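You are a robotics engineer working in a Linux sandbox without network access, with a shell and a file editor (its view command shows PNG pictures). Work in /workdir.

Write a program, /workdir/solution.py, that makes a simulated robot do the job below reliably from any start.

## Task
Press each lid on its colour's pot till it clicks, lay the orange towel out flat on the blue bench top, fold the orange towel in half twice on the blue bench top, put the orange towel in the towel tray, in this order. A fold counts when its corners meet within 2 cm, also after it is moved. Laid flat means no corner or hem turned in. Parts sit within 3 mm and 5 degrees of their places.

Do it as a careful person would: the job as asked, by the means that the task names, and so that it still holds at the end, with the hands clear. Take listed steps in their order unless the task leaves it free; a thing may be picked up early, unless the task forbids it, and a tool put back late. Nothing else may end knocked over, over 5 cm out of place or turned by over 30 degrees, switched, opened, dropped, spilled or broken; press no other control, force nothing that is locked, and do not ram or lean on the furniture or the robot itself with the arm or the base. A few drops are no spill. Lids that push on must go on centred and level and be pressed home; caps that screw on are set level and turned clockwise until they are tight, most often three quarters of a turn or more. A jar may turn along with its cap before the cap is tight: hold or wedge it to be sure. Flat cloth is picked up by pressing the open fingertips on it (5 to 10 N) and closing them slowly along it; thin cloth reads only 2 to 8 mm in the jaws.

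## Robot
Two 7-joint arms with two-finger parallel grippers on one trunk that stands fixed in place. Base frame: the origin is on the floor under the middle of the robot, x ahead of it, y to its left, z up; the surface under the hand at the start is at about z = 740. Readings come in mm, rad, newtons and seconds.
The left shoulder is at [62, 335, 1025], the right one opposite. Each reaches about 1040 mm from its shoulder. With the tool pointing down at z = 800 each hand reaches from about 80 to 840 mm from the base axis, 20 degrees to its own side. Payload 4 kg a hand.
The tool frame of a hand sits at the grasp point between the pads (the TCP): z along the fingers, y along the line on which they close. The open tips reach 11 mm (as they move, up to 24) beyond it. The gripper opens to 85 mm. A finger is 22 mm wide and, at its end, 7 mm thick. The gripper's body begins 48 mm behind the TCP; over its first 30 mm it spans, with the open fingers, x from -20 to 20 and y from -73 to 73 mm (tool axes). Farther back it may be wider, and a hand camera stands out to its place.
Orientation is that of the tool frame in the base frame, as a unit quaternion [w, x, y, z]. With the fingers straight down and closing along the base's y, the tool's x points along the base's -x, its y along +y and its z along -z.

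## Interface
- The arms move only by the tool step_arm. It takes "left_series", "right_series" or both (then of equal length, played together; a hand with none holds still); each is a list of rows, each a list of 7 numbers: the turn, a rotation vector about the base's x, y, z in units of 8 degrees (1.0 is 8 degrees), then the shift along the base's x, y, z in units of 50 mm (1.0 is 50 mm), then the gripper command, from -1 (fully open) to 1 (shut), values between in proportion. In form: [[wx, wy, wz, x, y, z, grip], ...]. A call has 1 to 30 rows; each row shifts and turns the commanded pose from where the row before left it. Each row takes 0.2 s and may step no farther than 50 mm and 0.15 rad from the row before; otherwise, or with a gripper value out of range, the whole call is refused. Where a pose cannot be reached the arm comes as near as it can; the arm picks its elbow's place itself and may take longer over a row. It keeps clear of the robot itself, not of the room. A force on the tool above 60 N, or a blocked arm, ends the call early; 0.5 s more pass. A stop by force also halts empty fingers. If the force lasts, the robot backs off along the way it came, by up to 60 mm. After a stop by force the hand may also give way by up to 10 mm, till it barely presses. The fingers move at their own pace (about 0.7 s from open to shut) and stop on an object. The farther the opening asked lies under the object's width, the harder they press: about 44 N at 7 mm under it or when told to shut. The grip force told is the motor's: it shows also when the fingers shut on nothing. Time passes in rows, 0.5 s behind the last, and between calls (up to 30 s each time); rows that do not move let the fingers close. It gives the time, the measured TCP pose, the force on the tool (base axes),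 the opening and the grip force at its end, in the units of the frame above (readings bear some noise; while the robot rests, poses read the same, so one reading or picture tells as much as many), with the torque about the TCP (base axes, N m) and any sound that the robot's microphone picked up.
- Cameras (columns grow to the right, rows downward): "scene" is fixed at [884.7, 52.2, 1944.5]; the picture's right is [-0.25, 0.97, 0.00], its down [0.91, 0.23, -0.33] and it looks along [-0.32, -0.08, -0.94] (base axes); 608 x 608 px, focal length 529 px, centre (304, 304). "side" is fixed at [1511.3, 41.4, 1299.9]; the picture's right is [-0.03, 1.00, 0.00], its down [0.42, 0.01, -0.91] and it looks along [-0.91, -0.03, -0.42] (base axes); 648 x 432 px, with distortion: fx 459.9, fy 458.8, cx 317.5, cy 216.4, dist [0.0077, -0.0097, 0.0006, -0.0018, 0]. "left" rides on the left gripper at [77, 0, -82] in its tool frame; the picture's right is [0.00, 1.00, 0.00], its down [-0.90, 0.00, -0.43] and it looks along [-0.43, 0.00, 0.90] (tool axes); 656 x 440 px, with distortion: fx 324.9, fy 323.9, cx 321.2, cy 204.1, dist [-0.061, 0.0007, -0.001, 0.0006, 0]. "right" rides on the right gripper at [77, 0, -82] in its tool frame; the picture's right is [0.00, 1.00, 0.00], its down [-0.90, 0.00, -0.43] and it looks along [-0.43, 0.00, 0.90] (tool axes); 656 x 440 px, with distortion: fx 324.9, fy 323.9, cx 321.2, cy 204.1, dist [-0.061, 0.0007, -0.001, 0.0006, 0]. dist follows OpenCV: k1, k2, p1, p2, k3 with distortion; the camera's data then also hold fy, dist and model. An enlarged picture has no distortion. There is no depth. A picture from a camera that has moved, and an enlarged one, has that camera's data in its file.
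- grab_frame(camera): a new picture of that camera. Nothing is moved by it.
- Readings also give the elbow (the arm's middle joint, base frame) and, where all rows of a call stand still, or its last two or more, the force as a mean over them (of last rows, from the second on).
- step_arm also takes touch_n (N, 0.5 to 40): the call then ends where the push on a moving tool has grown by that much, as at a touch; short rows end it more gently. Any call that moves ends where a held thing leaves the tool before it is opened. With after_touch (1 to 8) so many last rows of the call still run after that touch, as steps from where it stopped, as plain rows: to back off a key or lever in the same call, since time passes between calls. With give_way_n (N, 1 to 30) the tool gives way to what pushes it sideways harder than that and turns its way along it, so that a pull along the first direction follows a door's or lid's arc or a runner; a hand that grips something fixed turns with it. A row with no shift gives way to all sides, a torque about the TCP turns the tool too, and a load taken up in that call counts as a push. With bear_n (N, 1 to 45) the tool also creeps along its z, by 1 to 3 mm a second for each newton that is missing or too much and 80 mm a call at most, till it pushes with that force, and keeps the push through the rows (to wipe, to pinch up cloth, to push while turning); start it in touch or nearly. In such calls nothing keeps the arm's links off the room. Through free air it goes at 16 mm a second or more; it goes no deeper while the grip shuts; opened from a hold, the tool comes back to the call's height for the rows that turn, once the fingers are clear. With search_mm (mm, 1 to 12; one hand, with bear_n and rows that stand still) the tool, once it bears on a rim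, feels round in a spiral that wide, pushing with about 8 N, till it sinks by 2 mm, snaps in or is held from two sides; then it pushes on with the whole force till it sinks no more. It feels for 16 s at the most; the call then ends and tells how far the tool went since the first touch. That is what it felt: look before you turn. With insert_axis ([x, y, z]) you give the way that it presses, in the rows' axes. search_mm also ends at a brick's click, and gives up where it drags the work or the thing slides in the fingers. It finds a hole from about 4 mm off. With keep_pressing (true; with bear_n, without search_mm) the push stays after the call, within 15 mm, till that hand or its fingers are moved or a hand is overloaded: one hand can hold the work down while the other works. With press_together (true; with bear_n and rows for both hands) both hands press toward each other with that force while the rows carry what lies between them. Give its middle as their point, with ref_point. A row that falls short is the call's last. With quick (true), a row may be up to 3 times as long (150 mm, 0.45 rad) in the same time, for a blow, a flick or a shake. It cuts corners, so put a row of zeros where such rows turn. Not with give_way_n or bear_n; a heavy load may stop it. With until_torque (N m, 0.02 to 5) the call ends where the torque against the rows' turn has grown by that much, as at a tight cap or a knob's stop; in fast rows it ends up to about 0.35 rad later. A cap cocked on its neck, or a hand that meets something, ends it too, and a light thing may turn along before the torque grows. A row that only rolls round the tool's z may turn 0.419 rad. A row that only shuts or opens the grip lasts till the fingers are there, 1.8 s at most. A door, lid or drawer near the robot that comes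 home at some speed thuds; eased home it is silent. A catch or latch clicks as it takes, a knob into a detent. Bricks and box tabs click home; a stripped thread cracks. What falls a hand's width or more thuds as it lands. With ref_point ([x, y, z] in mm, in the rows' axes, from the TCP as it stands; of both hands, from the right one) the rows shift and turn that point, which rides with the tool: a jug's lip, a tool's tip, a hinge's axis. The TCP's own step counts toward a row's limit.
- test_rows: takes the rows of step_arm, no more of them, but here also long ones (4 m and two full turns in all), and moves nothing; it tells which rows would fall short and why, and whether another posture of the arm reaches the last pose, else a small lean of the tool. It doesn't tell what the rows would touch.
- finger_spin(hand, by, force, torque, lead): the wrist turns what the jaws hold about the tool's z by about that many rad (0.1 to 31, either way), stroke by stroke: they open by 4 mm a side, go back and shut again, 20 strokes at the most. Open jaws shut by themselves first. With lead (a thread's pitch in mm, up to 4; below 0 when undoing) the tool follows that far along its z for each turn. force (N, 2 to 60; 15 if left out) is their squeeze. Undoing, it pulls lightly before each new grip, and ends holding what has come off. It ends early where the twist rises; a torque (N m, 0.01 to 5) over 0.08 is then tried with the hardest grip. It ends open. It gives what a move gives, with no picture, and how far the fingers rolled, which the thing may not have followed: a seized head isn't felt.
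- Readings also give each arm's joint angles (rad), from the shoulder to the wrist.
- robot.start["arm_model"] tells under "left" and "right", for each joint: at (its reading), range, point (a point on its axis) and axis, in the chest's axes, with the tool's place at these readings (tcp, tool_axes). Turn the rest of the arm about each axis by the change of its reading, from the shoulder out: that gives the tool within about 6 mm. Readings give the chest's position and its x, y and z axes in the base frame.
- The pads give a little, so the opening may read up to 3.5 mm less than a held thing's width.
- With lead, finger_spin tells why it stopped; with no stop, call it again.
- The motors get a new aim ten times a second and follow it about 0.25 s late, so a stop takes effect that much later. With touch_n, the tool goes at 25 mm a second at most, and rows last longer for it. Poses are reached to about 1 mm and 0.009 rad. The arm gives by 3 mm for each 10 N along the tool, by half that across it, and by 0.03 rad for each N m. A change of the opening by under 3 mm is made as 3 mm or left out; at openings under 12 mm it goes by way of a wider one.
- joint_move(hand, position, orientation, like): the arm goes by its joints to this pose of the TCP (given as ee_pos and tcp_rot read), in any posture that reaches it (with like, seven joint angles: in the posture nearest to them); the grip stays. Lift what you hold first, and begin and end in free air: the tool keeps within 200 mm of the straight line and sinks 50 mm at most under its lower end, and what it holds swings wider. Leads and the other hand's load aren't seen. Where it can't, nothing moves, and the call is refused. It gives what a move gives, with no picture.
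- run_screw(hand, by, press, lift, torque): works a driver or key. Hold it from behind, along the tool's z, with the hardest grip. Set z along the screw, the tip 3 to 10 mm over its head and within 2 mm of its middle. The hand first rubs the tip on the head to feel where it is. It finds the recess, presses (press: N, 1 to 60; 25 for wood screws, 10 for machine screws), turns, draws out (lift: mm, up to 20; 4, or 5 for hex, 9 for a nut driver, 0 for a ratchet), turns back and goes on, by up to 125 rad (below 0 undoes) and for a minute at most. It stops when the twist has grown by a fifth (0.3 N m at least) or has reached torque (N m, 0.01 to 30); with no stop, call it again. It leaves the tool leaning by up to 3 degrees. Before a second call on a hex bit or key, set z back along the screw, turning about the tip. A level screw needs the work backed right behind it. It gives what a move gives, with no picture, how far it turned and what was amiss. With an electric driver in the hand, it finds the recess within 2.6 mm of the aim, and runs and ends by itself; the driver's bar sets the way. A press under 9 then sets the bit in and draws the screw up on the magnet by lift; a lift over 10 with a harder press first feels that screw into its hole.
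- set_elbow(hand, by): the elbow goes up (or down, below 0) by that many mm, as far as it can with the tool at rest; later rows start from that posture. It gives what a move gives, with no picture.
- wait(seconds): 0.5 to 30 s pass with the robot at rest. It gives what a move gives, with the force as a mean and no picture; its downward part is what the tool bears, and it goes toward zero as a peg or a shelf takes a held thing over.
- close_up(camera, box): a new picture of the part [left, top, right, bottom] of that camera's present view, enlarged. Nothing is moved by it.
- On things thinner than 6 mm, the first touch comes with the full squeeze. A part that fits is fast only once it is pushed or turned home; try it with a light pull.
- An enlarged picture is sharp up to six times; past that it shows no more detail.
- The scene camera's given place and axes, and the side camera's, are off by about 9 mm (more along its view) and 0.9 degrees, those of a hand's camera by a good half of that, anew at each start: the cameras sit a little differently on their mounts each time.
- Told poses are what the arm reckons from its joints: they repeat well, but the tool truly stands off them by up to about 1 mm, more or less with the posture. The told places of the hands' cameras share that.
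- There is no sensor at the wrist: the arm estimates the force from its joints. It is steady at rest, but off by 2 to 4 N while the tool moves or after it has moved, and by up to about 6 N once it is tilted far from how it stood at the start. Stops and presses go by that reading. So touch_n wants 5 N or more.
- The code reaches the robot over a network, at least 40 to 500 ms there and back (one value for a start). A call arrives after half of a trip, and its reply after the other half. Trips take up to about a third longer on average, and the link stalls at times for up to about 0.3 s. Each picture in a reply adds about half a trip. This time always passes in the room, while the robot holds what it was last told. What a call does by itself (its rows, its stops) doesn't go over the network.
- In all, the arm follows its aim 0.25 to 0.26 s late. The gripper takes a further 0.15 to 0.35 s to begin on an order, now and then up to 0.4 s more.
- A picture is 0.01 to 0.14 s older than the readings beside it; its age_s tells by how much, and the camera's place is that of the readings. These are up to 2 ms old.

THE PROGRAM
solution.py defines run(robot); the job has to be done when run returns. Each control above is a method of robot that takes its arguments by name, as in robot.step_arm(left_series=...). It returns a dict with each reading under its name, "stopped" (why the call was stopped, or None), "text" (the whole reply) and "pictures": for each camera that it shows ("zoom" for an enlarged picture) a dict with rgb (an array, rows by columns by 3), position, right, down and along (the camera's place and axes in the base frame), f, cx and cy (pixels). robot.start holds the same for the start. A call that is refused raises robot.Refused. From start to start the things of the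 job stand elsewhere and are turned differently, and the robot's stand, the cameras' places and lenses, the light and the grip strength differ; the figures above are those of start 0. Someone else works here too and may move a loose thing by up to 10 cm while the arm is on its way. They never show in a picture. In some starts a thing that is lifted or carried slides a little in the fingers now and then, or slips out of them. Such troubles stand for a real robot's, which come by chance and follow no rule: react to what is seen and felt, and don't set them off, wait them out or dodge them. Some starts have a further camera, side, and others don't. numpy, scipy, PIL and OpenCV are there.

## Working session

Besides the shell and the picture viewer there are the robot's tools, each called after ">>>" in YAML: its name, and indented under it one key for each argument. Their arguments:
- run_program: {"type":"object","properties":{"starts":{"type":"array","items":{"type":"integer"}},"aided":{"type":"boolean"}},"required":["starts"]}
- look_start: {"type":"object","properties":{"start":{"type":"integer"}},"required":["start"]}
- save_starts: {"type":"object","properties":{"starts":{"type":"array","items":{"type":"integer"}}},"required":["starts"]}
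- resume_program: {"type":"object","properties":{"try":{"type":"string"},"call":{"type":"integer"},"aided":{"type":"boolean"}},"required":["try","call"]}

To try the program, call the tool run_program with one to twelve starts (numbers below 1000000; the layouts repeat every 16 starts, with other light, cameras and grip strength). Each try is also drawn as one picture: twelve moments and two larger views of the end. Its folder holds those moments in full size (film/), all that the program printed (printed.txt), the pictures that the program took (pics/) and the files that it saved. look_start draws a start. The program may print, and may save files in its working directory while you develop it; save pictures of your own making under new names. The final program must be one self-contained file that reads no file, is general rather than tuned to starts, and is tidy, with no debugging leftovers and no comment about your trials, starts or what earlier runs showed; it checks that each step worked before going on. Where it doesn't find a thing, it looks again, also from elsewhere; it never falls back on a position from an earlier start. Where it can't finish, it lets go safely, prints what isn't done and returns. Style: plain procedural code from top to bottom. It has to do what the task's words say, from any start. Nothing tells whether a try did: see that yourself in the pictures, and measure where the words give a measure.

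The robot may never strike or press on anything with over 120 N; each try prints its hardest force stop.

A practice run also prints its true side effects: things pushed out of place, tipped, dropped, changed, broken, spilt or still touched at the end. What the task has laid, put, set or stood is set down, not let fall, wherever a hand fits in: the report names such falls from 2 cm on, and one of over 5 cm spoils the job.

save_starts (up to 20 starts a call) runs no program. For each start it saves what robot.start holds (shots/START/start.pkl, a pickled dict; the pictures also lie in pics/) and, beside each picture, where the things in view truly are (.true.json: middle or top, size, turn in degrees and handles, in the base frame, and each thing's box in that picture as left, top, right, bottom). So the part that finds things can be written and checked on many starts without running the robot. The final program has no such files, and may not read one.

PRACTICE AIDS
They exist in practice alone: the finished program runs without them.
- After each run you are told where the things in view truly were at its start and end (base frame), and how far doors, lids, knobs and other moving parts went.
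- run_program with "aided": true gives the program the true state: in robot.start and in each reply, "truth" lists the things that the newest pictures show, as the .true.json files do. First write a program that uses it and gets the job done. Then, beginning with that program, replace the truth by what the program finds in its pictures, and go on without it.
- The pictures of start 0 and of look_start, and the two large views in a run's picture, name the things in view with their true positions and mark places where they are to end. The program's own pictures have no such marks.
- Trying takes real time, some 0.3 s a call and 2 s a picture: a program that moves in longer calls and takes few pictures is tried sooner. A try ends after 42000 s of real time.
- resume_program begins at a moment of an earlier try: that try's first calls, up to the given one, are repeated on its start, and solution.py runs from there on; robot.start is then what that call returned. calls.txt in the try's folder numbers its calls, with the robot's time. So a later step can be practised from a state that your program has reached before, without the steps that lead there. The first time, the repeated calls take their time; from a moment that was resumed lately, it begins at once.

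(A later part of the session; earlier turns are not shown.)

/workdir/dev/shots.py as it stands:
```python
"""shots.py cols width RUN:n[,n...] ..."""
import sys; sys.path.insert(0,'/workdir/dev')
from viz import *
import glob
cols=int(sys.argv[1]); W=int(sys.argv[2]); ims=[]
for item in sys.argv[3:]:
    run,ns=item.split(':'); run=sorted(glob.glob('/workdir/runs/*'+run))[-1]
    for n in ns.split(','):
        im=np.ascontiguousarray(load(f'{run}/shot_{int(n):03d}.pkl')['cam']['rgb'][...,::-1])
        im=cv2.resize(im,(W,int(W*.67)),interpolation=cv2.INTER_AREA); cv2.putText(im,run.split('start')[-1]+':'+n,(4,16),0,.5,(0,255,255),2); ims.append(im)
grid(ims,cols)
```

```bash
cd /workdir && python3 dev/story.py '097_start14[0123]' | cut -c1-130 | grep -v "raise_elbow\|taut\| peaks"; grep -h "## covered" runs/097_*/trace.txt | awk '{print $3}' | tr '\n' ' '
```

```text
== 097_start140
144 t259 tray [667 258] -6 [301 240]
147 t264 strip 370.0 [-322 124]
   153 overview hems 91 192 sides 163 112 diag 112 246 top 800.0 open 0.24  [1, 18, 1, 1]
153 t270 ACTION 0 []
   162 t301 pinch r c3@28 flaw 0.6 w 2.3 lean 0 tw -172
167 t319 keeper right True 2.3 [0.5, 2.1, 3.0]
   175 t336 pinch l c1@65 flaw 0.3 w 6.4 lean 0 tw 134
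   195 t380 pinch l c2@23 flaw 0.4 w 2.3 lean 12 tw -178
   209 overview hems 291 288 sides 353 357 diag 455 461 top 751.0 open 0.79  [11, 1, -92, -93]
      shape [539 -100] 2 [333.6 286.4] [3.5 8] [5.6 2 1.6 1.3] 1.3
209 t417 ACTION draw
   219 overview hems 286 293 sides 433 433 diag 516 526 top 751.0 open 1.0  [11, 1, 1, 1]
      shape [605 -102] 0 [432.2 289.1] [3.8 2.8] [4.4 5.1 3.8 1] 1.3
219 t445 STAGE flat
   223 undisturbed 0.9
   229 t473 pinch l c2@195 flaw  w 2.3 lean 4 tw 180
   229 t473 pinch r c3@196 flaw  w 2.3 lean 4 tw 180
   238 overview hems 294 294 sides 5 2 diag 296 292 top 755.0 open 0.51  [1, 2, 3, 2]
238 t497 STAGE fold1
      shape [512 -45] -88 [293.5 208.7] [2.8 1.8] [1.1 1.1 4.8 3.8] 1.2
   248 t518 pinch r c3@37 flaw  w 8.4 lean 6 tw 179
   248 t518 pinch l c0@200 flaw  w 2.3 lean 14 tw 82
   263 t542 pinch r c3@42 flaw  w 3.5 lean 6 tw -180
   288 overview hems 23 14 sides 13 23 diag 2 34 top 765.0 open 0.26  [3, 2, 1, 6]
288 t583 STAGE fold2
291 t589 tray [667 257] -5 [300 237]
      shape [519 -85] -5 [220 143.7] [24.3 7.3] [3 1.4 14.9 9.9] 2.9
291 t589 LOST ['see_to_towel', 'put_in_tray']
   297 overview hems 23 14 sides 13 23 diag 2 34 top 765.0 open 0.26  [3, 2, 1, 6]
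      shape [518 -85] -5 [219.1 142.6] [25.3 8.3] [3.8 1.8 15.4 11] 2.4
297 t603 ACTION 0 []
   306 t631 pinch r c2@28 flaw 1.8 w 2.0 lean 0 tw -90
311 t647 keeper right False 2.0 [2.0, 1.9]
   319 t668 pinch l c0@42 flaw 2.0 w 3.2 lean 0 tw 90
   339 overview hems 253 178 sides 319 275 diag 143 412 top 773.0 open 0.54  [1, 5, 6, 1]
339 t717 ACTION 0 [[(([680, 116]), 0.5), (([502, -68]), 0.5)], [(([502, -68]), 0.5), (([680, 116]), 0.5)]]
   346 t747 pinch l c1@23 flaw  w 2.3 lean 6 tw -175
   346 t747 pinch r c0@25 flaw  w 2.3 lean 18 tw -176
   360 overview hems 286 282 sides 351 339 diag 450 443 top 753.0 open 0.76  [-98, -117, 1, 13]
      shape [530 -93] 3 [322.2 286.2] [16.2 2.8] [4.1 3.2 0.7 6.3] 1.3
360 t781 ACTION draw
   370 overview hems 293 278 sides 434 432 diag 519 518 top 752.0 open 1.0  [1, 3, 1, 12]
      shape [603 -95] -1 [431.6 290.1] [8.7 7.8] [2.6 5 3.9 4.4] 1.3
370 t809 STAGE flat
   374 undisturbed 0.926
   381 t838 pinch l c2@198 flaw  w 2.3 lean 4 tw 180
   381 t838 pinch r c3@197 flaw  w 2.3 lean 4 tw 180
   390 overview hems 294 293 sides 3 3 diag 292 295 top 752.0 open 0.51  [2, 4, 2, 1]
390 t863 STAGE fold1
      shape [511 -42] -90 [293.5 216.8] [2.5 2.7] [0.7 0.1 3.6 4.2] 1.1
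   400 t885 pinch r c3@41 flaw  w 4.9 lean 6 tw -180
   400 t885 pinch l c3@209 flaw  w 2.3 lean 13 tw 82
   425 overview hems 34 14 sides 10 35 diag 10 33 top 763.0 open 0.26  [9, 1, 1, 3]
425 t928 STAGE fold2
428 t935 tray [667 257] -6 [300 238]
      shape [503 -77] -1 [220 145.8] [2 5.8] [0.8 4 7.2 1.4] 1.9
428 t935 LOST ['see_to_towel', 'put_in_tray']
   434 overview hems 34 14 sides 10 35 diag 10 33 top 763.0 open 0.26  [9, 1, 1, 3]
      shape [501 -78] -1 [217 144.8] [4.4 7.9] [0.6 4 6.6 2] 2.0
434 t951 ACTION 0 []
   443 ease_up<pinch<take_corner stopped in row 6 (right hand): the held thing left the tool; the commanded pose is now the measur
   443 t975 pinch r c3@26 flaw 0.9 w 0.0 lean 0 tw -163
   455 t1005 pinch r c0@22 flaw 0.7 w 2.3 lean 0 tw -171
460 t1020 keeper right True 2.3 [0.5, 2.7, 3.1]
   468 t1043 pinch l c2@39 flaw 0.5 w 2.0 lean 0 tw 50
   488 overview hems 150 57 sides 248 270 diag 270 225 top 781.0 open 0.43  [9, 1, 22, 1]
== 097_start141
149 t228 tray [573 151] 4 [300 240]
152 t232 strip 372.0 [-420 21]
   160 overview hems 92 205 sides 159 99 diag 100 246 top 799.0 open 0.27  [1, 27, 1, 1]
160 t256 ACTION 0 []
   168 t275 pinch l c2@38 flaw 1.4 w 3.2 lean 18 tw -18
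174 t293 keeper left False 3.2 [1.6, 2.2]
   182 t316 pinch r c0@55 flaw 1.4 w 2.1 lean 0 tw -90
   202 overview hems 235 168 sides 310 264 diag 421 104 top 788.0 open 0.47  [9, 2, 1, 25]
202 t359 ACTION 0 [[(([732, -433]), 0.7), (([556, -278]), 2.0)]]
   208 t384 pinch l c1@43 flaw  w 2.3 lean 18 tw -180
   208 t384 pinch r c0@35 flaw  w 2.1 lean 0 tw -5
   222 overview hems 277 290 sides 342 341 diag 451 436 top 749.0 open 0.78  [-108, -90, 8, 1]
      shape [538 -183] -3 [323.2 285.2] [1.1 2.1] [0.7 4 1 4.8] 1.4
222 t419 ACTION draw
   232 overview hems 293 289 sides 433 433 diag 525 518 top 749.0 open 0.99  [1, 1, 8, 1]
      shape [608 -201] 1 [429.7 288.3] [11.2 7.7] [0.7 2.7 6.5 4.1] 1.4
232 t446 STAGE flat
   242 t469 pinch l c2@193 flaw  w 2.3 lean 4 tw 180
   242 t469 pinch r c3@199 flaw  w 2.3 lean 4 tw 180
   251 overview hems 295 295 sides 20 26 diag 314 276 top 755.0 open 0.52  [1, 1, 1, 1]
251 t492 STAGE fold1
      shape [514 -142] -90 [302.1 216.2] [18.5 0.9] [0.8 0.9 20.3 6] 1.2
251 t492 LOST ['see_to_towel', 'fold_again']
   260 overview hems 295 295 sides 20 26 diag 314 276 top 755.0 open 0.52  [1, 1, 1, 1]
      shape [514 -142] -90 [301.3 214.7] [19.2 0.7] [0.5 0.5 20.7 5.5] 1.6
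260 t508 ACTION 0 [[(([412, -298]), 0.4), (([409, -8]), 2.0)]]
   268 t526 pinch r c3@22 flaw 0.4 w 2.1 lean 0 tw -179
273 t542 keeper right True 1.6 [1.6, 2.0, 2.6]
   281 t560 pinch l c2@8 flaw 1.4 w 2.1 lean 0 tw 90
   300 overview hems 276 248 sides 370 234 diag 405 96 top 780.0 open 0.37  [14, 2, 4, 6]
300 t596 ACTION 0 []
   308 t615 pinch r c3@24 flaw 0.5 w 3.2 lean 0 tw 178
313 t630 keeper right True 2.8 [2.4, 2.3, 2.4]
   321 t653 pinch l c1@5 flaw 2.2 w 2.3 lean 8 tw 90
   341 overview hems 260 168 sides 273 237 diag 108 331 top 774.0 open 0.56  [1, 4, 2, 13]
341 t696 ACTION 0 [[(([515, -190]), 0.5), (([687, -31]), 2.0)]]
   348 t724 pinch l c1@62 flaw  w 2.3 lean 20 tw -170
   348 t724 pinch r c0@22 flaw  w 2.3 lean 24 tw 176
   362 overview hems 273 288 sides 349 329 diag 449 430 top 752.0 open 0.8  [-88, -80, 12, 1]
      shape [547 -176] -1 [324.6 284.9] [1 0.7] [0.9 5.6 2.1 7.2] 4.3
362 t758 ACTION draw
   372 overview hems 292 286 sides 429 428 diag 512 521 top 754.0 open 0.99  [1, 1, 14, 1]
      shape [606 -193] -2 [429.4 287.2] [8.6 4] [0.6 6 4.2 8.6] 1.3
372 t785 STAGE flat
   382 t814 pinch l c2@176 flaw  w 2.3 lean 4 tw -180
   382 t814 pinch r c3@195 flaw  w 2.3 lean 4 tw -180
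   391 overview hems 293 298 sides 8 22 diag 306 285 top 756.0 open 0.51  [1, 1, 2, 1]
391 t836 STAGE fold1
      shape [515 -140] -90 [297.4 214.5] [15.8 7.6] [3 0.8 16.1 6.2] 1.4
   401 t857 pinch r c0@40 flaw  w 3.7 lean 6 tw 180
   401 t857 pinch l c0@216 flaw  w 2.1 lean 29 tw 82
   426 overview hems 37 23 sides 11 47 diag 12 32 top 767.0 open 0.27  [6, 7, 6, 4]
426 t895 STAGE fold2
430 t907 tray [573 151] 4 [300 240]
      shape [529 -192] -7 [226.7 148.5] [6 23.3] [1.9 6.8 13.8 5.2] 4.8
430 t907 LOST ['see_to_towel', 'put_in_tray']
   436 overview hems 37 23 sides 11 47 diag 12 32 top 767.0 open 0.27  [6, 7, 6, 4]
      shape [528 -192] -7 [223.1 147] [4.1 22.7] [2.2 6.3 13.6 2.5] 4.8
436 t920 ACTION 0 []
   444 ease_up<pinch<take_corner stopped in row 6 (right hand): the held thing left the tool; the commanded pose is now the measur
   444 t940 pinch r c3@15 flaw 1.3 w 0.0 lean 0 tw -162
   456 t968 pinch r c3@17 flaw 1.5 w 2.3 lean 0 tw -162
461 t982 keeper right False 2.3 [1.6, 1.9]
   469 t1002 pinch l c3@5 flaw 1.5 w 3.2 lean 18 tw 80
   488 overview hems 143 131 sides 318 392 diag 402 352 top 780.0 open 0.57  [8, 1, 19, 9]
== 097_start142
150 t236 tray [575 269] -13 [301 226]
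153 t240 strip 272.0 [-370 118]
   161 overview hems 122 195 sides 207 81 diag 93 275 top 797.0 open 0.29  [1, 1, 1, 1]
161 t263 ACTION 0 []
   170 t284 pinch r c1@19 flaw 0.5 w 2.4 lean 0 tw -7
175 t301 keeper right True 2.4 [0.6, 2.2]
   183 t319 pinch l c3@53 flaw 0.5 w 2.1 lean 0 tw 134
   203 t364 pinch l c0@23 flaw 0.4 w 2.4 lean 1 tw -177
   217 overview hems 292 294 sides 360 354 diag 464 459 top 746.0 open 0.8  [-91, -91, 1, 3]
      shape [449 -125] 0 [323.4 287] [2.4 4.5] [3.5 0.8 2.3 2.1] 1.4
217 t399 ACTION draw
   227 overview hems 294 292 sides 433 436 diag 526 522 top 746.0 open 0.99  [5, 1, 1, 3]
      shape [522 -127] 0 [431.8 289.7] [1.5 3.8] [2.2 1.9 5 1.4] 1.4
227 t426 STAGE flat
   231 undisturbed 0.945
   237 t448 pinch l c3@197 flaw  w 2.1 lean 4 tw 180
   237 t448 pinch r c2@185 flaw  w 2.4 lean 4 tw -180
   246 overview hems 296 297 sides 22 40 diag 319 275 top 757.0 open 0.51  [5, 1, 5, 1]
246 t471 STAGE fold1
      shape [472 -61] -89 [302.7 216] [19.3 4.8] [5.1 2.1 2.8 21.1] 2.3
246 t471 LOST ['see_to_towel', 'fold_again']
   256 overview hems 296 297 sides 22 40 diag 319 275 top 757.0 open 0.51  [5, 1, 5, 1]
      shape [472 -61] -89 [301.2 214.7] [16.7 4.1] [7.3 2.2 2.9 19.6] 3.0
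256 t494 ACTION 0 [[(([364, 92]), 0.6), (([371, -199]), 2.0)]]
   265 t518 pinch r c1@28 flaw 2.0 w 1.8 lean 1 tw -90
270 t534 keeper right False 1.8 [0.6, 2.6, 3.2]
   277 overview hems 94 178 sides 212 129 diag 43 305 top 783.0 open 0.36  [2, 10, 1, 2]
277 t548 ACTION 0 []
   285 t563 pinch r c3@24 flaw 0.4 w 2.4 lean 0 tw -179
290 t578 keeper right True 2.4 [0.4, 1.9, 2.9]
   298 t599 pinch l c1@47 flaw 0.4 w 2.1 lean 0 tw 132
   318 t636 pinch l c2@22 flaw 0.5 w 2.4 lean 0 tw 180
   332 overview hems 293 293 sides 355 360 diag 465 459 top 750.0 open 0.8  [8, 3, -90, -93]
      shape [444 -125] 0 [332.6 287.7] [0.8 7.8] [4.2 0.5 1.7 0.9] 1.4
332 t668 ACTION draw
   342 overview hems 289 295 sides 436 432 diag 523 524 top 751.0 open 0.99  [6, 3, 4, 2]
      shape [523 -126] 0 [431 289.2] [1.1 2.5] [3.1 2.3 1.8 0.9] 1.4
342 t693 STAGE flat
   352 t718 pinch l c2@196 flaw  w 2.4 lean 4 tw 180
   352 t718 pinch r c3@197 flaw  w 2.4 lean 4 tw 180
   361 overview hems 296 296 sides 6 6 diag 296 296 top 755.0 open 0.52  [1, 1, 5, 3]
361 t741 STAGE fold1
      shape [464 -52] 90 [293.1 209.4] [2.1 0.6] [4 2.3 0.4 0.4] 1.5
   372 t761 pinch r c3@41 flaw  w 4.9 lean 6 tw -180
   372 t761 pinch l c0@204 flaw  w 2.4 lean 7 tw 82
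   397 overview hems 38 15 sides 12 27 diag 16 41 top 762.0 open 0.26  [3, 3, 1, 7]
397 t793 STAGE fold2
400 t797 tray [576 275] -13 [301 238]
      shape [454 -117] 2 [216.8 148.1] [26.5 12.6] [0.4 0.5 20 4.3] 3.5
400 t797 LOST ['see_to_towel', 'put_in_tray']
   406 overview hems 38 15 sides 12 27 diag 16 41 top 762.0 open 0.26  [3, 3, 1, 7]
      shape [454 -115] 2 [215.4 147.9] [26.5 12.8] [0.5 0.4 19.7 6.4] 2.9
406 t810 ACTION 0 []
   414 t832 pinch r c3@27 flaw 2.0 w 2.1 lean 0 tw -90
419 t846 keeper right False 2.1 [0.5, 2.4, 2.7]
   429 overview hems 205 80 sides 137 306 diag 107 338 top 782.0 open 0.34  [1, 3, 1, 27]
429 t863 ACTION 0 []
   437 t885 pinch r c1@23 flaw 0.4 w 2.4 lean 0 tw 176
442 t902 keeper right True 2.4 [0.6, 1.1]
   450 t920 pinch l c3@5 flaw 0.6 w 2.8 lean 0 tw 140
   470 t963 pinch l c0@22 flaw 0.5 w 2.4 lean 0 tw 179
   484 overview hems 283 275 sides 335 351 diag 442 442 top 749.0 open 0.78  [-104, -92, 1, 1]
      shape [440 -127] 4 [323.4 284.6] [3.7 2.8] [14.7 2.7 2.3 3.8] 1.6
484 t994 ACTION draw
   494 overview hems 293 273 sides 417 430 diag 515 504 top 751.0 open 0.99  [6, 2, 1, 1]
      shape [522 -129] 1 [430.6 287.7] [2.1 5.4] [14.4 2 5.7 4] 1.5
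494 t1021 ACTION smooth
494 t1021 strokes -1 []
494 t1021 strokes 1 ['left']
   500 smoothed hems 292 277 sides 419 429 diag 515 507 top 750.0 open 0.98  [6, 2, 1, 1]
   504 overview hems 292 277 sides 419 429 diag 515 507 top 750.0 open 0.98  [6, 2, 1, 1]
      shape [524 -128] 1 [428.9 288.4] [1.2 0.1] [11.1 2.4 5.3 3.9] 1.4
== 097_start143
137 t221 tray [595 359] 27 [300 240]
140 t225 strip 318.0 [-320 185]
   143 overview hems 86 212 sides 185 103 diag 95 268 top 802.0 open 0.28  [1, 6, 1, 1]
143 t228 ACTION 0 []
   153 t258 pinch r c3@21 flaw 0.4 w 2.3 lean 0 tw -176
158 t274 keeper right True 2.3 [0.4, 2.4]
   166 t295 pinch l c1@48 flaw 0.3 w 3.6 lean 0 tw 134
   186 t342 pinch l c2@22 flaw 0.5 w 2.3 lean 0 tw -178
   200 overview hems 292 291 sides 354 350 diag 453 461 top 756.0 open 0.8  [16, 4, -93, -94]
      shape [485 -61] 0 [332 285.7] [2.5 5.8] [1.7 1.2 1.9 4.9] 1.4
200 t373 ACTION draw
   210 overview hems 288 295 sides 428 431 diag 518 520 top 756.0 open 0.99  [16, 3, 1, 3]
      shape [552 -66] -1 [430.9 287.8] [7.8 4.2] [1.5 2.4 3 2.4] 1.3
210 t399 STAGE flat
   220 t424 pinch l c2@198 flaw  w 2.3 lean 4 tw 180
   220 t424 pinch r c3@193 flaw  w 0.0 lean 4 tw -180
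   227 overview hems 292 295 sides 391 406 diag 495 495 top 756.0 open 0.92  [16, 3, 1, 1]
      shape [549 -67] -2 [402.6 288.5] [6.1 4.8] [3.7 5.2 3.5 3.4] 1.9
227 t438 LOST ['see_to_towel', 'fold_across']
   233 overview hems 292 295 sides 391 406 diag 495 495 top 756.0 open 0.92  [16, 3, 1, 1]
      shape [549 -67] -2 [402.6 288.5] [6 5.4] [4 5.3 3.6 3.4] 1.9
233 t451 ACTION smooth
233 t451 strokes -1 ['left', 'right']
   239 smoothed hems 292 295 sides 392 406 diag 495 495 top 756.0 open 0.92  [16, 3, 1, 2]
239 t466 strokes 1 []
   243 overview hems 292 295 sides 392 406 diag 495 495 top 756.0 open 0.92  [16, 3, 1, 2]
      shape [549 -67] -2 [402.6 288.5] [6.3 4.8] [3.6 4.9 2.7 3.2] 1.9
243 t473 ACTION 0 [[(([755, 69]), 0.4), (([743, -223]), 0.5)], [(([743, -223]), 0.5), (([755, 69]), 0.4)], [(([349, -20
   249 t494 pinch l c2@18 flaw  w 2.3 lean 4 tw 179
   249 t494 pinch r c3@25 flaw  w 2.3 lean 4 tw -180
   263 overview hems 291 292 sides 355 355 diag 456 462 top 756.0 open 0.79  [16, 3, -94, -93]
      shape [484 -67] 1 [333 287.9] [4.1 0.5] [2.3 0.3 0.5 4.6] 1.4
263 t524 ACTION draw
   273 overview hems 289 295 sides 430 432 diag 518 524 top 756.0 open 1.0  [16, 3, 1, 3]
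      shape [553 -68] 0 [431.5 289.1] [5.9 6.2] [1.6 2.9 4 2.1] 1.5
273 t550 STAGE flat
   283 t574 pinch l c2@194 flaw  w 2.3 lean 4 tw 180
   283 t574 pinch r c3@194 flaw  w 2.0 lean 4 tw 180
   292 overview hems 296 297 sides 7 5 diag 301 292 top 759.0 open 0.5  [1, 1, 2, 4]
292 t599 STAGE fold1
      shape [470 -27] -89 [292.7 206.1] [9.6 14.7] [1.5 2.1 5.1 3.9] 1.2
   302 t618 pinch r c3@35 flaw  w 11.5 lean 6 tw 180
   302 t618 pinch l c0@190 flaw  w 2.9 lean 6 tw 82
   317 t639 pinch r c0@40 flaw  w 3.6 lean 6 tw 180
   342 overview hems 14 30 sides 5 41 diag 30 14 top 779.0 open 0.26  [3, 1, 1, 7]
342 t674 STAGE fold2
345 t679 tray [595 359] 27 [300 238]
      shape [480 -42] 3 [208 148.1] [0.6 13.6] [2.5 1.8 12.7 1.6] 2.7
   353 t697 pinch l c0@210 flaw  w 4.0 lean 6 tw 90
   363 overview hems 10 27 sides 8 36 diag 30 11 top 787.0 open 0.26  [7, 5, 5, 11]
      shape [601 382] 32 [216.5 146.2] [32.1 16.4] [6.3 0.3 23.9 7.5] 2.1
363 t716 LOST ['see_to_towel', 'put_in_tray']
   372 overview hems 10 27 sides 8 36 diag 30 11 top 787.0 open 0.26  [7, 5, 5, 11]
      shape [602 382] 32 [215.4 144.4] [31.9 16.3] [6.5 0.9 25.6 7.3] 2.0
372 t735 ACTION 0 []
   381 t763 pinch r c3@26 flaw 2.4 w 2.0 lean 30 tw -50
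386 t778 keeper right False 1.6 [0.5, 1.7, 2.7]
   397 overview hems 178 71 sides 137 337 diag 183 293 top 796.0 open 0.33  [1, 7, 16, 56]
397 t800 ACTION 0 []
   407 t831 pinch r c1@23 flaw 0.4 w 2.3 lean 0 tw 177
413 t850 keeper right True 2.3 [1.2, 1.3, 1.4]
   421 t870 pinch l c3@64 flaw 1.1 w 2.0 lean 0 tw -140
   441 overview hems 246 271 sides 269 312 diag 74 451 top 783.0 open 0.53  [17, 3, 1, 5]
      shape [667 -41] -69 [358.2 292.5] [87.9 65.2] [7.1 69.3 1.3 80.9] 6.6
441 t919 ACTION 0 [[(([482, -2]), 0.7), (([667, 188]), 0.8)], [(([667, 188]), 0.8), (([482, -2]), 0.7)]]
   447 t942 pinch l c3@22 flaw  w 2.3 lean 4 tw 173
   447 t942 pinch r c2@24 flaw  w 2.3 lean 12 tw 177
   461 overview hems 288 288 sides 362 361 diag 460 465 top 749.0 open 0.79  [1, 1, -93, -95]
      shape [485 -68] -1 [332.9 284.3] [1.6 2.5] [3.7 0.9 1.3 2.5] 1.4
461 t973 ACTION draw
   471 overview hems 282 293 sides 437 434 diag 521 523 top 750.0 open 0.98  [1, 1, 1, 5]
      shape [551 -65] 0 [430.9 286.8] [3.1 6.8] [5.3 4.4 4 1.4] 1.6
471 t998 STAGE flat
   481 t1023 pinch l c3@194 flaw  w 2.3 lean 4 tw -180
   481 t1023 pinch r c2@195 flaw  w 2.0 lean 4 tw 180
   490 overview hems 290 295 sides 26 44 diag 320 265 top 761.0 open 0.52  [13, 5, 1, 7]
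490 t1046 STAGE fold1
      shape [466 -28] -90 [305.4 213.2] [35.8 1.4] [4.5 4.5 3.9 32.2] 1.7
490 t1046 LOST ['see_to_towel', 'fold_again']
0.7 0.7 0.69 0.72 0.55 0.67 0.66 0.48 0.5 0.66 0.3 0.65 0.67 0.58 0.66 0.66 0.29 0.69 0.68 0.7 0.66 0.65 0.63 0.65 0.65 0.64 0.69 0.69 0.68 
```

```bash
cd /workdir && cat > dev/fold2stat.py <<'E'
"""per second fold: where the held pair's corners are (top T, bottom B) from the right fingertips, and the final stack"""
import sys,glob,re,numpy as np
def calls(run):
    out=[]; tw=None; P={}
    for l in open(run+'/trace.txt'):
        if re.match(r'\d+ ',l): out.append(dict(n=int(l.split()[0]),head=l.split()[2],notes=[],tw=tw,P=dict(P)))
        elif l.startswith('     towel'): tw=np.array(eval(l[11:l.index('open')]),float)-[0,0,740]; out[-1]['tw']=tw
        elif l.startswith(('     l ','     r ')):
            P[l[5]]=(np.array(eval(l[7:l.index(']')+1]))-[0,0,740],float(re.search(r'w=([\d.]+)',l)[1])); out[-1]['P']=dict(P)
        elif l.startswith('## ') and out: out[-1]['notes'].append(l[3:].strip())
    return out
f=lambda v:'('+' '.join(f'{x:3.0f}' for x in v)+')'
if __name__=='__main__':
  for run in sorted(glob.glob('/workdir/runs/'+sys.argv[1])):
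    C=calls(run); top=None
    for i,c in enumerate(C):
        if any(n=='STAGE flat' for n in c['notes']): top=set(np.argsort(c['tw'][:,0])[:2])
        if any(n=='STAGE fold1' for n in c['notes']):
            o=c['tw']; R=set(np.argsort(o[:,1])[:2]); T=(R&top).pop(); B=(R-top).pop(); t=(top-R).pop(); b=({0,1,2,3}-R-top).pop()
            line=f"{run[-3:]}@{c['n']} B-T {f(o[B]-o[T])} b-t {f(o[b]-o[t])}"; done=False
            for d in C[i+1:]:
                N=' '.join(d['notes']); o=d['tw']
                if 'LOST' in N: break
                if 'REPORT eased' in N or 'REPORT hanging' in N: p,w=d['P']['r']; line+=f"\n   {d['n']} {'eased' if 'eased' in N else 'hang '} w {w} T {f(o[T]-p)} B {f(o[B]-p)}"+(f" b-t {f(o[b]-o[t])}" if 'hang' in N else '')
                if 'REPORT station' in N: p,w=d['P']['r']; last=f"\n   {d['n']} down  w {w} T {f(o[T]-p)} B {f(o[B]-p)} b {f(o[b]-p)} t {f(o[t]-p)}"
                if 'STAGE fold2' in N: line+=last+f"\n   {d['n']} end         T {f(o[T]-p)} B {f(o[B]-p)} b {f(o[b]-p)} t {f(o[t]-p)} MOST {max(np.linalg.norm(u-v) for u in o for v in o):.0f}"; done=True; break
            if done: print(line)
E
python3 dev/fold2stat.py '097_*'
```

```text
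133@244 B-T (  5   1  -2) b-t (  5   1  -1)
   256 eased w 4.6 T (-14   0 -21) B ( -9   1 -25)
   262 hang  w 4.6 T ( -4  -2 -24) B (  4  -3 -26) b-t ( -7 -10   2)
   272 down  w 4.6 T ( -9  -2 -23) B ( -2  -2 -27) b ( -8 -32 -29) t (-11 -22 -34)
   280 end         T (-11 -27 -30) B ( -7 -29 -31) b ( -8 -34 -34) t (-11 -24 -34) MOST 10
134@404 B-T (  4   3  -3) b-t ( -5  14 -10)
   416 eased w 3.2 T (-13   0 -16) B ( -9   1 -26)
   422 hang  w 3.2 T ( -6  -1 -19) B (  1  -2 -26) b-t (-10 -66 -26)
   432 down  w 3.2 T ( -9  -2 -18) B ( -3  -2 -27) b ( -9 -44 -34) t ( -5  -1 -34)
   440 end         T ( -9 -32 -31) B (  5 -24 -29) b ( -8 -49 -34) t ( -3  -7 -34) MOST 42
135@267 B-T (  4  -2  -5) b-t (  3  -3  -1)
   279 eased w 4.0 T (-13   1 -16) B ( -5   3 -22)
   285 hang  w 4.0 T ( -5  -0 -20) B (  5  -2 -22) b-t ( -1 -18  -3)
   295 down  w 4.0 T (-10  -1 -19) B ( -1  -1 -23) b ( -8 -44 -32) t (-14 -36 -32)
   303 end         T (-12 -35 -27) B ( -5 -34 -30) b ( -2 -52 -31) t ( -8 -43 -32) MOST 20
136@252 B-T (  6  -1  -3) b-t (  4  -2  -2)
   263 eased w 4.9 T (-13   1 -20) B ( -6   1 -26)
   269 hang  w 4.9 T ( -2  -2 -24) B (  6  -4 -26) b-t ( -1  -2   2)
   279 down  w 4.9 T ( -8  -2 -22) B ( -0  -2 -26) b ( -8 -37 -33) t (-12 -32 -34)
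   287 end         T (-12 -30 -30) B ( -6 -31 -31) b ( -8 -40 -34) t (-10 -35 -34) MOST 12
136@459 B-T (  9  -3  -1) b-t (  5   0   0)
   470 eased w 3.2 T ( -4  -2   7) B ( -3   1 -23)
   476 hang  w 3.2 T ( -3   0   5) B (  7  -4 -23) b-t ( -3   2  -5)
   486 down  w 3.2 T ( -2   0   6) B (  1  -1 -24) b ( -1 -40 -34) t ( -8 -27 -28)
   494 end         T ( 10 -35  -6) B ( 12 -27 -28) b ( 16 -49 -34) t (  8 -36 -30) MOST 32
137@249 B-T (  4  -1  -1) b-t (  1   1  -1)
   261 eased w 3.2 T (-10   1 -19) B ( -7   1 -21)
   267 hang  w 3.2 T (  1  -2 -22) B (  4  -2 -22) b-t (  7  -4  -2)
   277 down  w 3.2 T ( -6  -0 -20) B ( -3  -0 -22) b (-11 -30 -27) t (-15 -20 -34)
   285 end         T ( -5 -32 -29) B ( -2 -28 -29) b (-11 -32 -29) t (-15 -20 -34) MOST 16
138@307 B-T (  3  -2  -1) b-t (  1  -2  -1)
   321 eased w 6.0 T ( -9  -0 -20) B ( -6  -0 -25)
   336 eased w 8.3 T (-10  -1 -21) B (-10  -0 -23)
   342 hang  w 8.8 T ( -4  -4 -23) B (192 -121 -240) b-t (100   2 -31)
   352 down  w 8.8 T ( -6  -5 -22) B (242 -52 -15) b (115 -44 -34) t (-12 -39 -32)
   363 end         T ( 18 -31 -32) B (262 -52 -16) b (123 -46 -34) t ( -4 -41 -32) MOST 267
139@405 B-T ( -3 -12 -18) b-t (  4  -3  -1)
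   417 eased w 3.2 T ( -6  -0   5) B ( -4   1 -15)
   423 hang  w 3.2 T ( -3   1   3) B (  3  -1 -15) b-t (  4 -46   2)
   433 down  w 3.2 T ( -4   1   5) B ( -1  -1 -15) b ( -4 -35 -30) t ( -9 -24 -33)
   441 end         T ( -4 -28  -9) B (  0 -17 -26) b ( -3 -39 -32) t ( -8 -28 -33) MOST 26
140@238 B-T (  5  -2  -1) b-t (  0  -2  -1)
   249 eased w 8.4 T ( -9  -3 -13) B ( -4   0 -27)
   264 eased w 3.5 T (-11   1 -14) B ( -8   2 -23)
   270 hang  w 3.5 T ( -2  -1 -16) B (  4  -3 -24) b-t ( -3  -4  -7)
   280 down  w 3.5 T ( -6  -1 -14) B ( -3  -2 -25) b ( -5 -35 -33) t (-14 -17 -34)
   288 end         T ( -9 -34 -29) B (  4 -36 -32) b ( 18 -54 -33) t (  4 -36 -34) MOST 34
140@390 B-T (  3  -1  -1) b-t (  2  -2  -2)
   401 eased w 4.9 T (-12   1 -18) B ( -4   2 -23)
   407 hang  w 4.3 T ( -2  -2 -21) B (  6  -2 -21) b-t (  3 -24 -10)
   417 down  w 4.3 T ( -9  -1 -20) B ( -1   0 -22) b ( -9 -37 -34) t (-20  -5 -34)
   425 end         T ( -3 -41 -26) B (  3 -36 -32) b ( -7 -45 -34) t (-19 -12 -34) MOST 35
141@251 B-T (  5  19   0) b-t ( 18  19   0)
   402 eased w 3.7 T (-11   1 -16) B (-10   2 -24)
   408 hang  w 3.7 T ( -2  -2 -19) B (  2  -4 -26) b-t ( -5 -12 -20)
   418 down  w 3.7 T ( -3  -2 -19) B ( -0  -2 -26) b (  1 -44 -20) t (-18  -6 -30)
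   426 end         T ( -0 -36 -29) B (  4 -26 -31) b ( -3 -48 -29) t (-19  -4 -28) MOST 47
141@391 B-T (  0   8   0) b-t ( 18  12   1)
   402 eased w 3.7 T (-11   1 -16) B (-10   2 -24)
   408 hang  w 3.7 T ( -2  -2 -19) B (  2  -4 -26) b-t ( -5 -12 -20)
   418 down  w 3.7 T ( -3  -2 -19) B ( -0  -2 -26) b (  1 -44 -20) t (-18  -6 -30)
   426 end         T ( -0 -36 -29) B (  4 -26 -31) b ( -3 -48 -29) t (-19  -4 -28) MOST 47
142@246 B-T ( 34 -20   4) b-t (  7 -21  -4)
   373 eased w 4.9 T ( -8 253 -54) B (-12 254 -50)
   379 hang  w 4.5 T (-14 -21 -275) B (-23 -15 -272) b-t ( -7   1   3)
   389 down  w 4.5 T (  2 -44 -31) B (-12 -27 -34) b ( -7  -1 -20) t ( -1  -1 -26)
   397 end         T ( 27 -58 -32) B (  6 -41 -34) b ( -2 -30 -28) t (  8 -25 -32) MOST 41
142@361 B-T (  6   0  -2) b-t (  4   0  -4)
   373 eased w 4.9 T (-12   1 -19) B ( -7   3 -25)
   379 hang  w 4.5 T ( -2  -2 -22) B (  5  -3 -25) b-t (  9  -6  -3)
   389 down  w 4.5 T ( -7  -1 -20) B ( -1  -1 -26) b (  2 -44 -31) t (-12 -27 -34)
   397 end         T ( -2 -30 -28) B (  8 -25 -32) b ( 27 -58 -32) t (  6 -41 -34) MOST 41
143@292 B-T (  5  -4  -3) b-t (  1  -5  -1)
   303 eased w 11.5 T ( -7  -4  -6) B (-11 -27 -55)
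   318 eased w 3.6 T (-15   1 -11) B (-10   2 -22)
   324 hang  w 3.6 T ( -7   0 -16) B (  1  -2 -24) b-t (  9 -21  -9)
   334 down  w 3.6 T (-10  -1 -14) B ( -4  -1 -24) b ( -5 -44 -34) t (-27  -9 -35)
   342 end         T ( -0 -34 -29) B (  3 -32 -33) b (  4 -46 -35) t (-19 -12 -35) MOST 41
```

```bash
cd /workdir && ls dev/*.md *.md notes* 2>/dev/null; for i in $(seq 8 38); do f=dev/exp$i.py; [ -f $f ] && echo "$i: $(grep -o '^def [a-z_0-9]*' $f | cut -c5- | grep -v '^\(run\|lg\|report\)$' | tr '\n' ' ') | $(grep -o '^V *=.\{0,70\}' $f | head -1)"; done | cut -c1-190
```

```text
8:  | 
9:  | 
10: close_on  | 
11:  | 
12:  | 
13:  | 
14:  | 
15:  | 
16: hem_point edge_pose finish relook  | 
17: edge_pose  | 
18: side_zoom cams  | 
19: log go  | 
20: log go  | 
21:  | 
22: log  | V=[('A drag30',[(183,133),(88,105)]+TAIL,35,18),
23: wg weak  | 
24: log  | V=[('B drag0',[(153,133),(88,105)]+TAIL,35,18),
25: log  | V=[('B drag0',[(153,133),(88,105)]+TAIL,35,1),
26: sweep_pose  | 
27: sweep_pose  | 
28:  | 
29:  | 
30:  | 
31:  | 
32: lz  | 
33: lz grip lay  | 
34: lz grip sz two  | 
35: lz grip sz two  | 
36: lz cl trial  | V={81:[(32,FLAT(2.5),8),(32,FLAT(1.2),14)],
37:   | V={88:dict(FOLD_PATH=P([0]*9)),89:dict(FOLD_PATH=P([11,11,11,11,11,10,6,
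38: lz cl trial  | V={92:[(42,),(47,)],93:[(47,),(53,)],94:[(53,),(61,)],95:[(61,),(38,)]}
```

```bash
cd /workdir && python3 dev/shots.py 6 320 097_start142:361,380,383,386,388,397 097_start140:390,408,411,414,416,425 2>&1 | tail -2; sed -n '/^372 /,/^397 /p' runs/097_start142/trace.txt | grep -v "^     [lr] \|^## REPORT" | cut -c1-130 | head -70
```

```text
                  ~~~~^^^^^^^^
FileNotFoundError: [Errno 2] No such file or directory: '/workdir/runs/097_start142/shot_383.pkl'
372 step tighten<ease_up<take_edges right=10 t=760.6 real=1546
     towel [[365, -155, 750], [365, 98, 741], [361, 99, 745], [360, -157, 756]] open=0.47 top=771.0
## pinched right [ 373. -196.] w 4.9 g 29.2 lean 6 twist -180
## pinched left [ 568. -173.] w 2.4 g 28.8 lean 7 twist 82
373 step take_edges<fold_again<see_to_towel left_=3 right=3 t=761.9 real=1553
     towel [[365, -155, 770], [364, 95, 741], [360, 96, 745], [360, -157, 776]] open=0.46 top=791.0
374 grab side_view<report<take_edges<fold_again camer=side
375 step snap<holds_all_layers<take_edges right=1 t=763.0 real=1559
376 grab view_from<snap<holds_all_layers<take_edges camer=right
## layers right 4.9 0.0
377 step snap<holds_all_layers<take_edges left_=1 t=764.2 real=1565
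378 grab view_from<snap<holds_all_layers<take_edges camer=left
## layers left 2.4 0.0
379 step carry<lay_doubled<fold_again left_=14 right=14 t=768.0 real=1586
     towel [[374, -254, 1023], [355, -272, 773], [346, -266, 776], [367, -253, 1026]] open=0.1 top=1051.0
380 grab side_view<report<lay_doubled<fold_again camer=side
381 step carry<lay_doubled<fold_again left_=18 right=18 t=772.5 real=1611
     towel [[372, -41, 912], [350, -177, 744], [337, -160, 741], [366, -41, 918]] open=0.24 top=935.0
382 grab side_view<report<lay_doubled<fold_again camer=side
383 step snap<free_corner<lay_doubled right=1 t=773.6 real=1617
     towel [[372, -41, 913], [350, -177, 744], [337, -160, 741], [366, -41, 918]] open=0.24 top=935.0
384 grab view_from<snap<free_corner<lay_doubled camer=right
## corner [ 340. -176.] -2.6 0.4
385 step carry<lay_doubled<fold_again left_=8 right=8 t=776.1 real=1632
     towel [[355, -81, 821], [350, -180, 744], [336, -163, 741], [348, -80, 827]] open=0.28 top=843.0
386 grab side_view<report<lay_doubled<fold_again camer=side
387 step snap<free_corner<lay_doubled right=1 t=777.2 real=1638
     towel [[355, -80, 821], [350, -180, 744], [336, -163, 741], [348, -80, 827]] open=0.28 top=844.0
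388 grab view_from<snap<free_corner<lay_doubled camer=right
## corner [ 338. -179.] -1.4 1.0
389 step carry<lay_doubled<fold_again left_=7 right=7 t=779.6 real=1652
     towel [[345, -143, 749], [348, -186, 744], [334, -169, 741], [339, -143, 755]] open=0.25 top=771.0
390 grab side_view<report<lay_doubled<fold_again camer=side
391 step leave_holds<lay_doubled<fold_again left_=8 right=8 t=782.2 real=1661
     towel [[355, -166, 743], [373, -200, 743], [352, -183, 741], [343, -172, 750]] open=0.26 top=762.0
392 step press_ridge<lay_doubled<fold_again right=8 t=784.5 real=1665
     towel [[355, -166, 742], [373, -200, 743], [352, -183, 741], [344, -174, 748]] open=0.26 top=762.0
393 step press_ridge<lay_doubled<fold_again right=3 t=785.7 real=1667
     towel [[354, -167, 743], [373, -200, 743], [352, -183, 741], [344, -172, 747]] open=0.26 top=762.0
394 step cross<travel<park right=11 t=788.7 real=1668
395 step cross<travel<look left_=7 t=791.5 real=1670
396 step snap<look<look_down left_=1 t=793.2 real=1671
397 grab view_from<snap<look<look_down camer=left
```

```bash
cd /workdir && python3 dev/shots.py 4 480 097_start142:361,376,384,388,380,382,386,397 097_start140:390,412,416,425 2>&1 | tail -2; cat dev/exp22.py dev/exp33.py | cut -c1-210 | head -70
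```

```text
def log(tag):
    o=own(); f=fingertips('right'); idx=[3,0,1,2]
    tr=[round(o[i][1]-f[1]) for i in idx]
    note('LOG',tag,'h',round(f[2]-740),'trail',tr,'rel',[t-tr[1] for t in tr],'z',[round(o[i][2]-740) for i in idx],'x',[round(o[i][0]) for i in idx],'most',round(max(length(p-q) for p in o for q in o)))
TAIL=[(56,89),(26,60),(5,32),(0,20)]
V=[('A drag30',[(183,133),(88,105)]+TAIL,35,18),
('B drag0',[(153,133),(88,105)]+TAIL,35,18),
('C',[(128,135),(88,108)]+TAIL,35,18),
('D',[(115,135),(85,105),(56,80),(26,55),(5,30),(0,20)],35,18),
('G',[(100,135),(75,105),(50,72),(20,40),(0,20)],35,18),
('C45',[(128,135),(88,108)]+TAIL,48,18),
('C0',[(128,135),(88,108)]+TAIL,0,18),
('Bfast',[(153,133),(88,105)]+TAIL,35,45),
('Bslow',[(153,133),(88,105)]+TAIL,35,8),
('diag',[(135,135),(20,30),(0,20)],35,18),
('late',[(150,140),(100,122),(60,100),(25,66),(5,32),(0,20)],35,18),
('longdrag',[(260,133),(130,108),(60,70),(0,20)],35,18),
('A again',[(183,133),(88,105)]+TAIL,35,18),
('C again',[(128,135),(88,108)]+TAIL,35,18)]
def run(robot):
    dev_start(robot,True); state['near']=321.; state['middle']=-86.5; cams(robot)
    plan=plan_of(snap('left')); report('start'); shape=shape_of(plan)
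    line = left_of(shape["along"]) * np.sign(left_of(shape["along"])[0])
    if not pinch_both_layers(plan, shape["centre"] - shape["sizes"][1] / 2 * line, line, 2): return
    span=held_line()[1]; x=shape['centre'][0]; P=lambda w,h,t=0: both_holding(np.array([x,-106.+w]),h,span,0,t)
    hoist(np.array([x,60.]),152,span,0)
    for name,st,tilt,step in V:
        carry(P(st[0][0],152,tilt),{'rows':3},step=20); log('hang')
        carry(P(*st[0],tilt),{'rows':3},step=20)
        carry(*[P(*s,tilt) for s in st[1:-1]],P(*st[-1]),step=step); log(name)
        side_zoom([560,-50,790])
        o=own()
        if max(length(p-q) for p in o for q in o)>50: return
        carry(P(10,60),P(50,120),P(110,152),step=25)
import os
def lz(half=75):
    h='left'
    c=(321,204+324*np.tan(np.arctan2(77,82+tip_reach(aim[h][6])-6)-np.radians(25.5)))
    state['robot'].close_up(camera=h,box=[int(c[0]-half*1.5),int(c[1]-half),int(c[0]+half*1.5),int(c[1]+half)])
def grip(edge,inward,depth,yaw,pile=4,most=6):
    track=sweep_poses('left',edge,inward,depth,yaw,pile,most,np.zeros(2))
    touch_down({'left':track[0]},20); lg('down'); lz()
    dz=aim['left'][2]-track[0][2]; n=len(track)
    for part in (track[1:n//2],track[n//2:n-2],track[n-2:]):
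        move({'rows':2},*[{'left':shifted(p,[0,0,dz])} for p in part],bear_n=8); lg('closing'); lz()
    ease_up({'left':(edge,None,inward)}); lg('eased'); lz()
def lay(lying,end,way,hang):
    start=fingertips('left')[:2]
    carry({"left": leant_out("left", shifted(aim["left"], [0, 0, 20]))}, step=10)
    k=hang/180
    carry(*[{"left": holding("left", start - w*k * lying, h, -lying)} for w, h in ((35, 115*k), (85, 195*k), (110, hang+70))], step=24)
    report('hanging')
    carry({"left": holding("left", end - (hang+97) * way, hang+70, -way)}, step=30)
    for w,h in ((hang+97,hang+18),(hang+22,hang+10),(hang-48,hang-30),(62,85),(0,13)):
        carry({"left": holding("left", end - w * way, h, -way)}, step=16); report('station')
    leave_holds({"left": (way, SINKING)}); press_ridge("left", way)
    shape_of(overview(400,state['tray'][0]))
def run(robot):
    n=int(os.path.basename(os.getcwd()).split('_')[0])
    dev_start(robot,True); state['near']=321.; state['middle']=-86.5; cams(robot); state['tr']=0
    plan=overview(400,np.array([461.,-61])); shape=shape_of(plan); along=shape['along']; across=left_of(along)
    D=nearest(shape['corners'],shape['centre']+100*along+70*across,200)
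    centre,ta,_=state['tray']; state['tr']=1
    if n==74:
        grip(D-26*across,-along,31,angle_of(along)+270)
        lay(along,centre+72*ta+47*left_of(ta),ta,180)
    else:
        d=heading(angle_of(along)+35)
        grip(D-5*d,-d,36,angle_of(d)+90)
        w=heading(angle_of(ta)+35)
```

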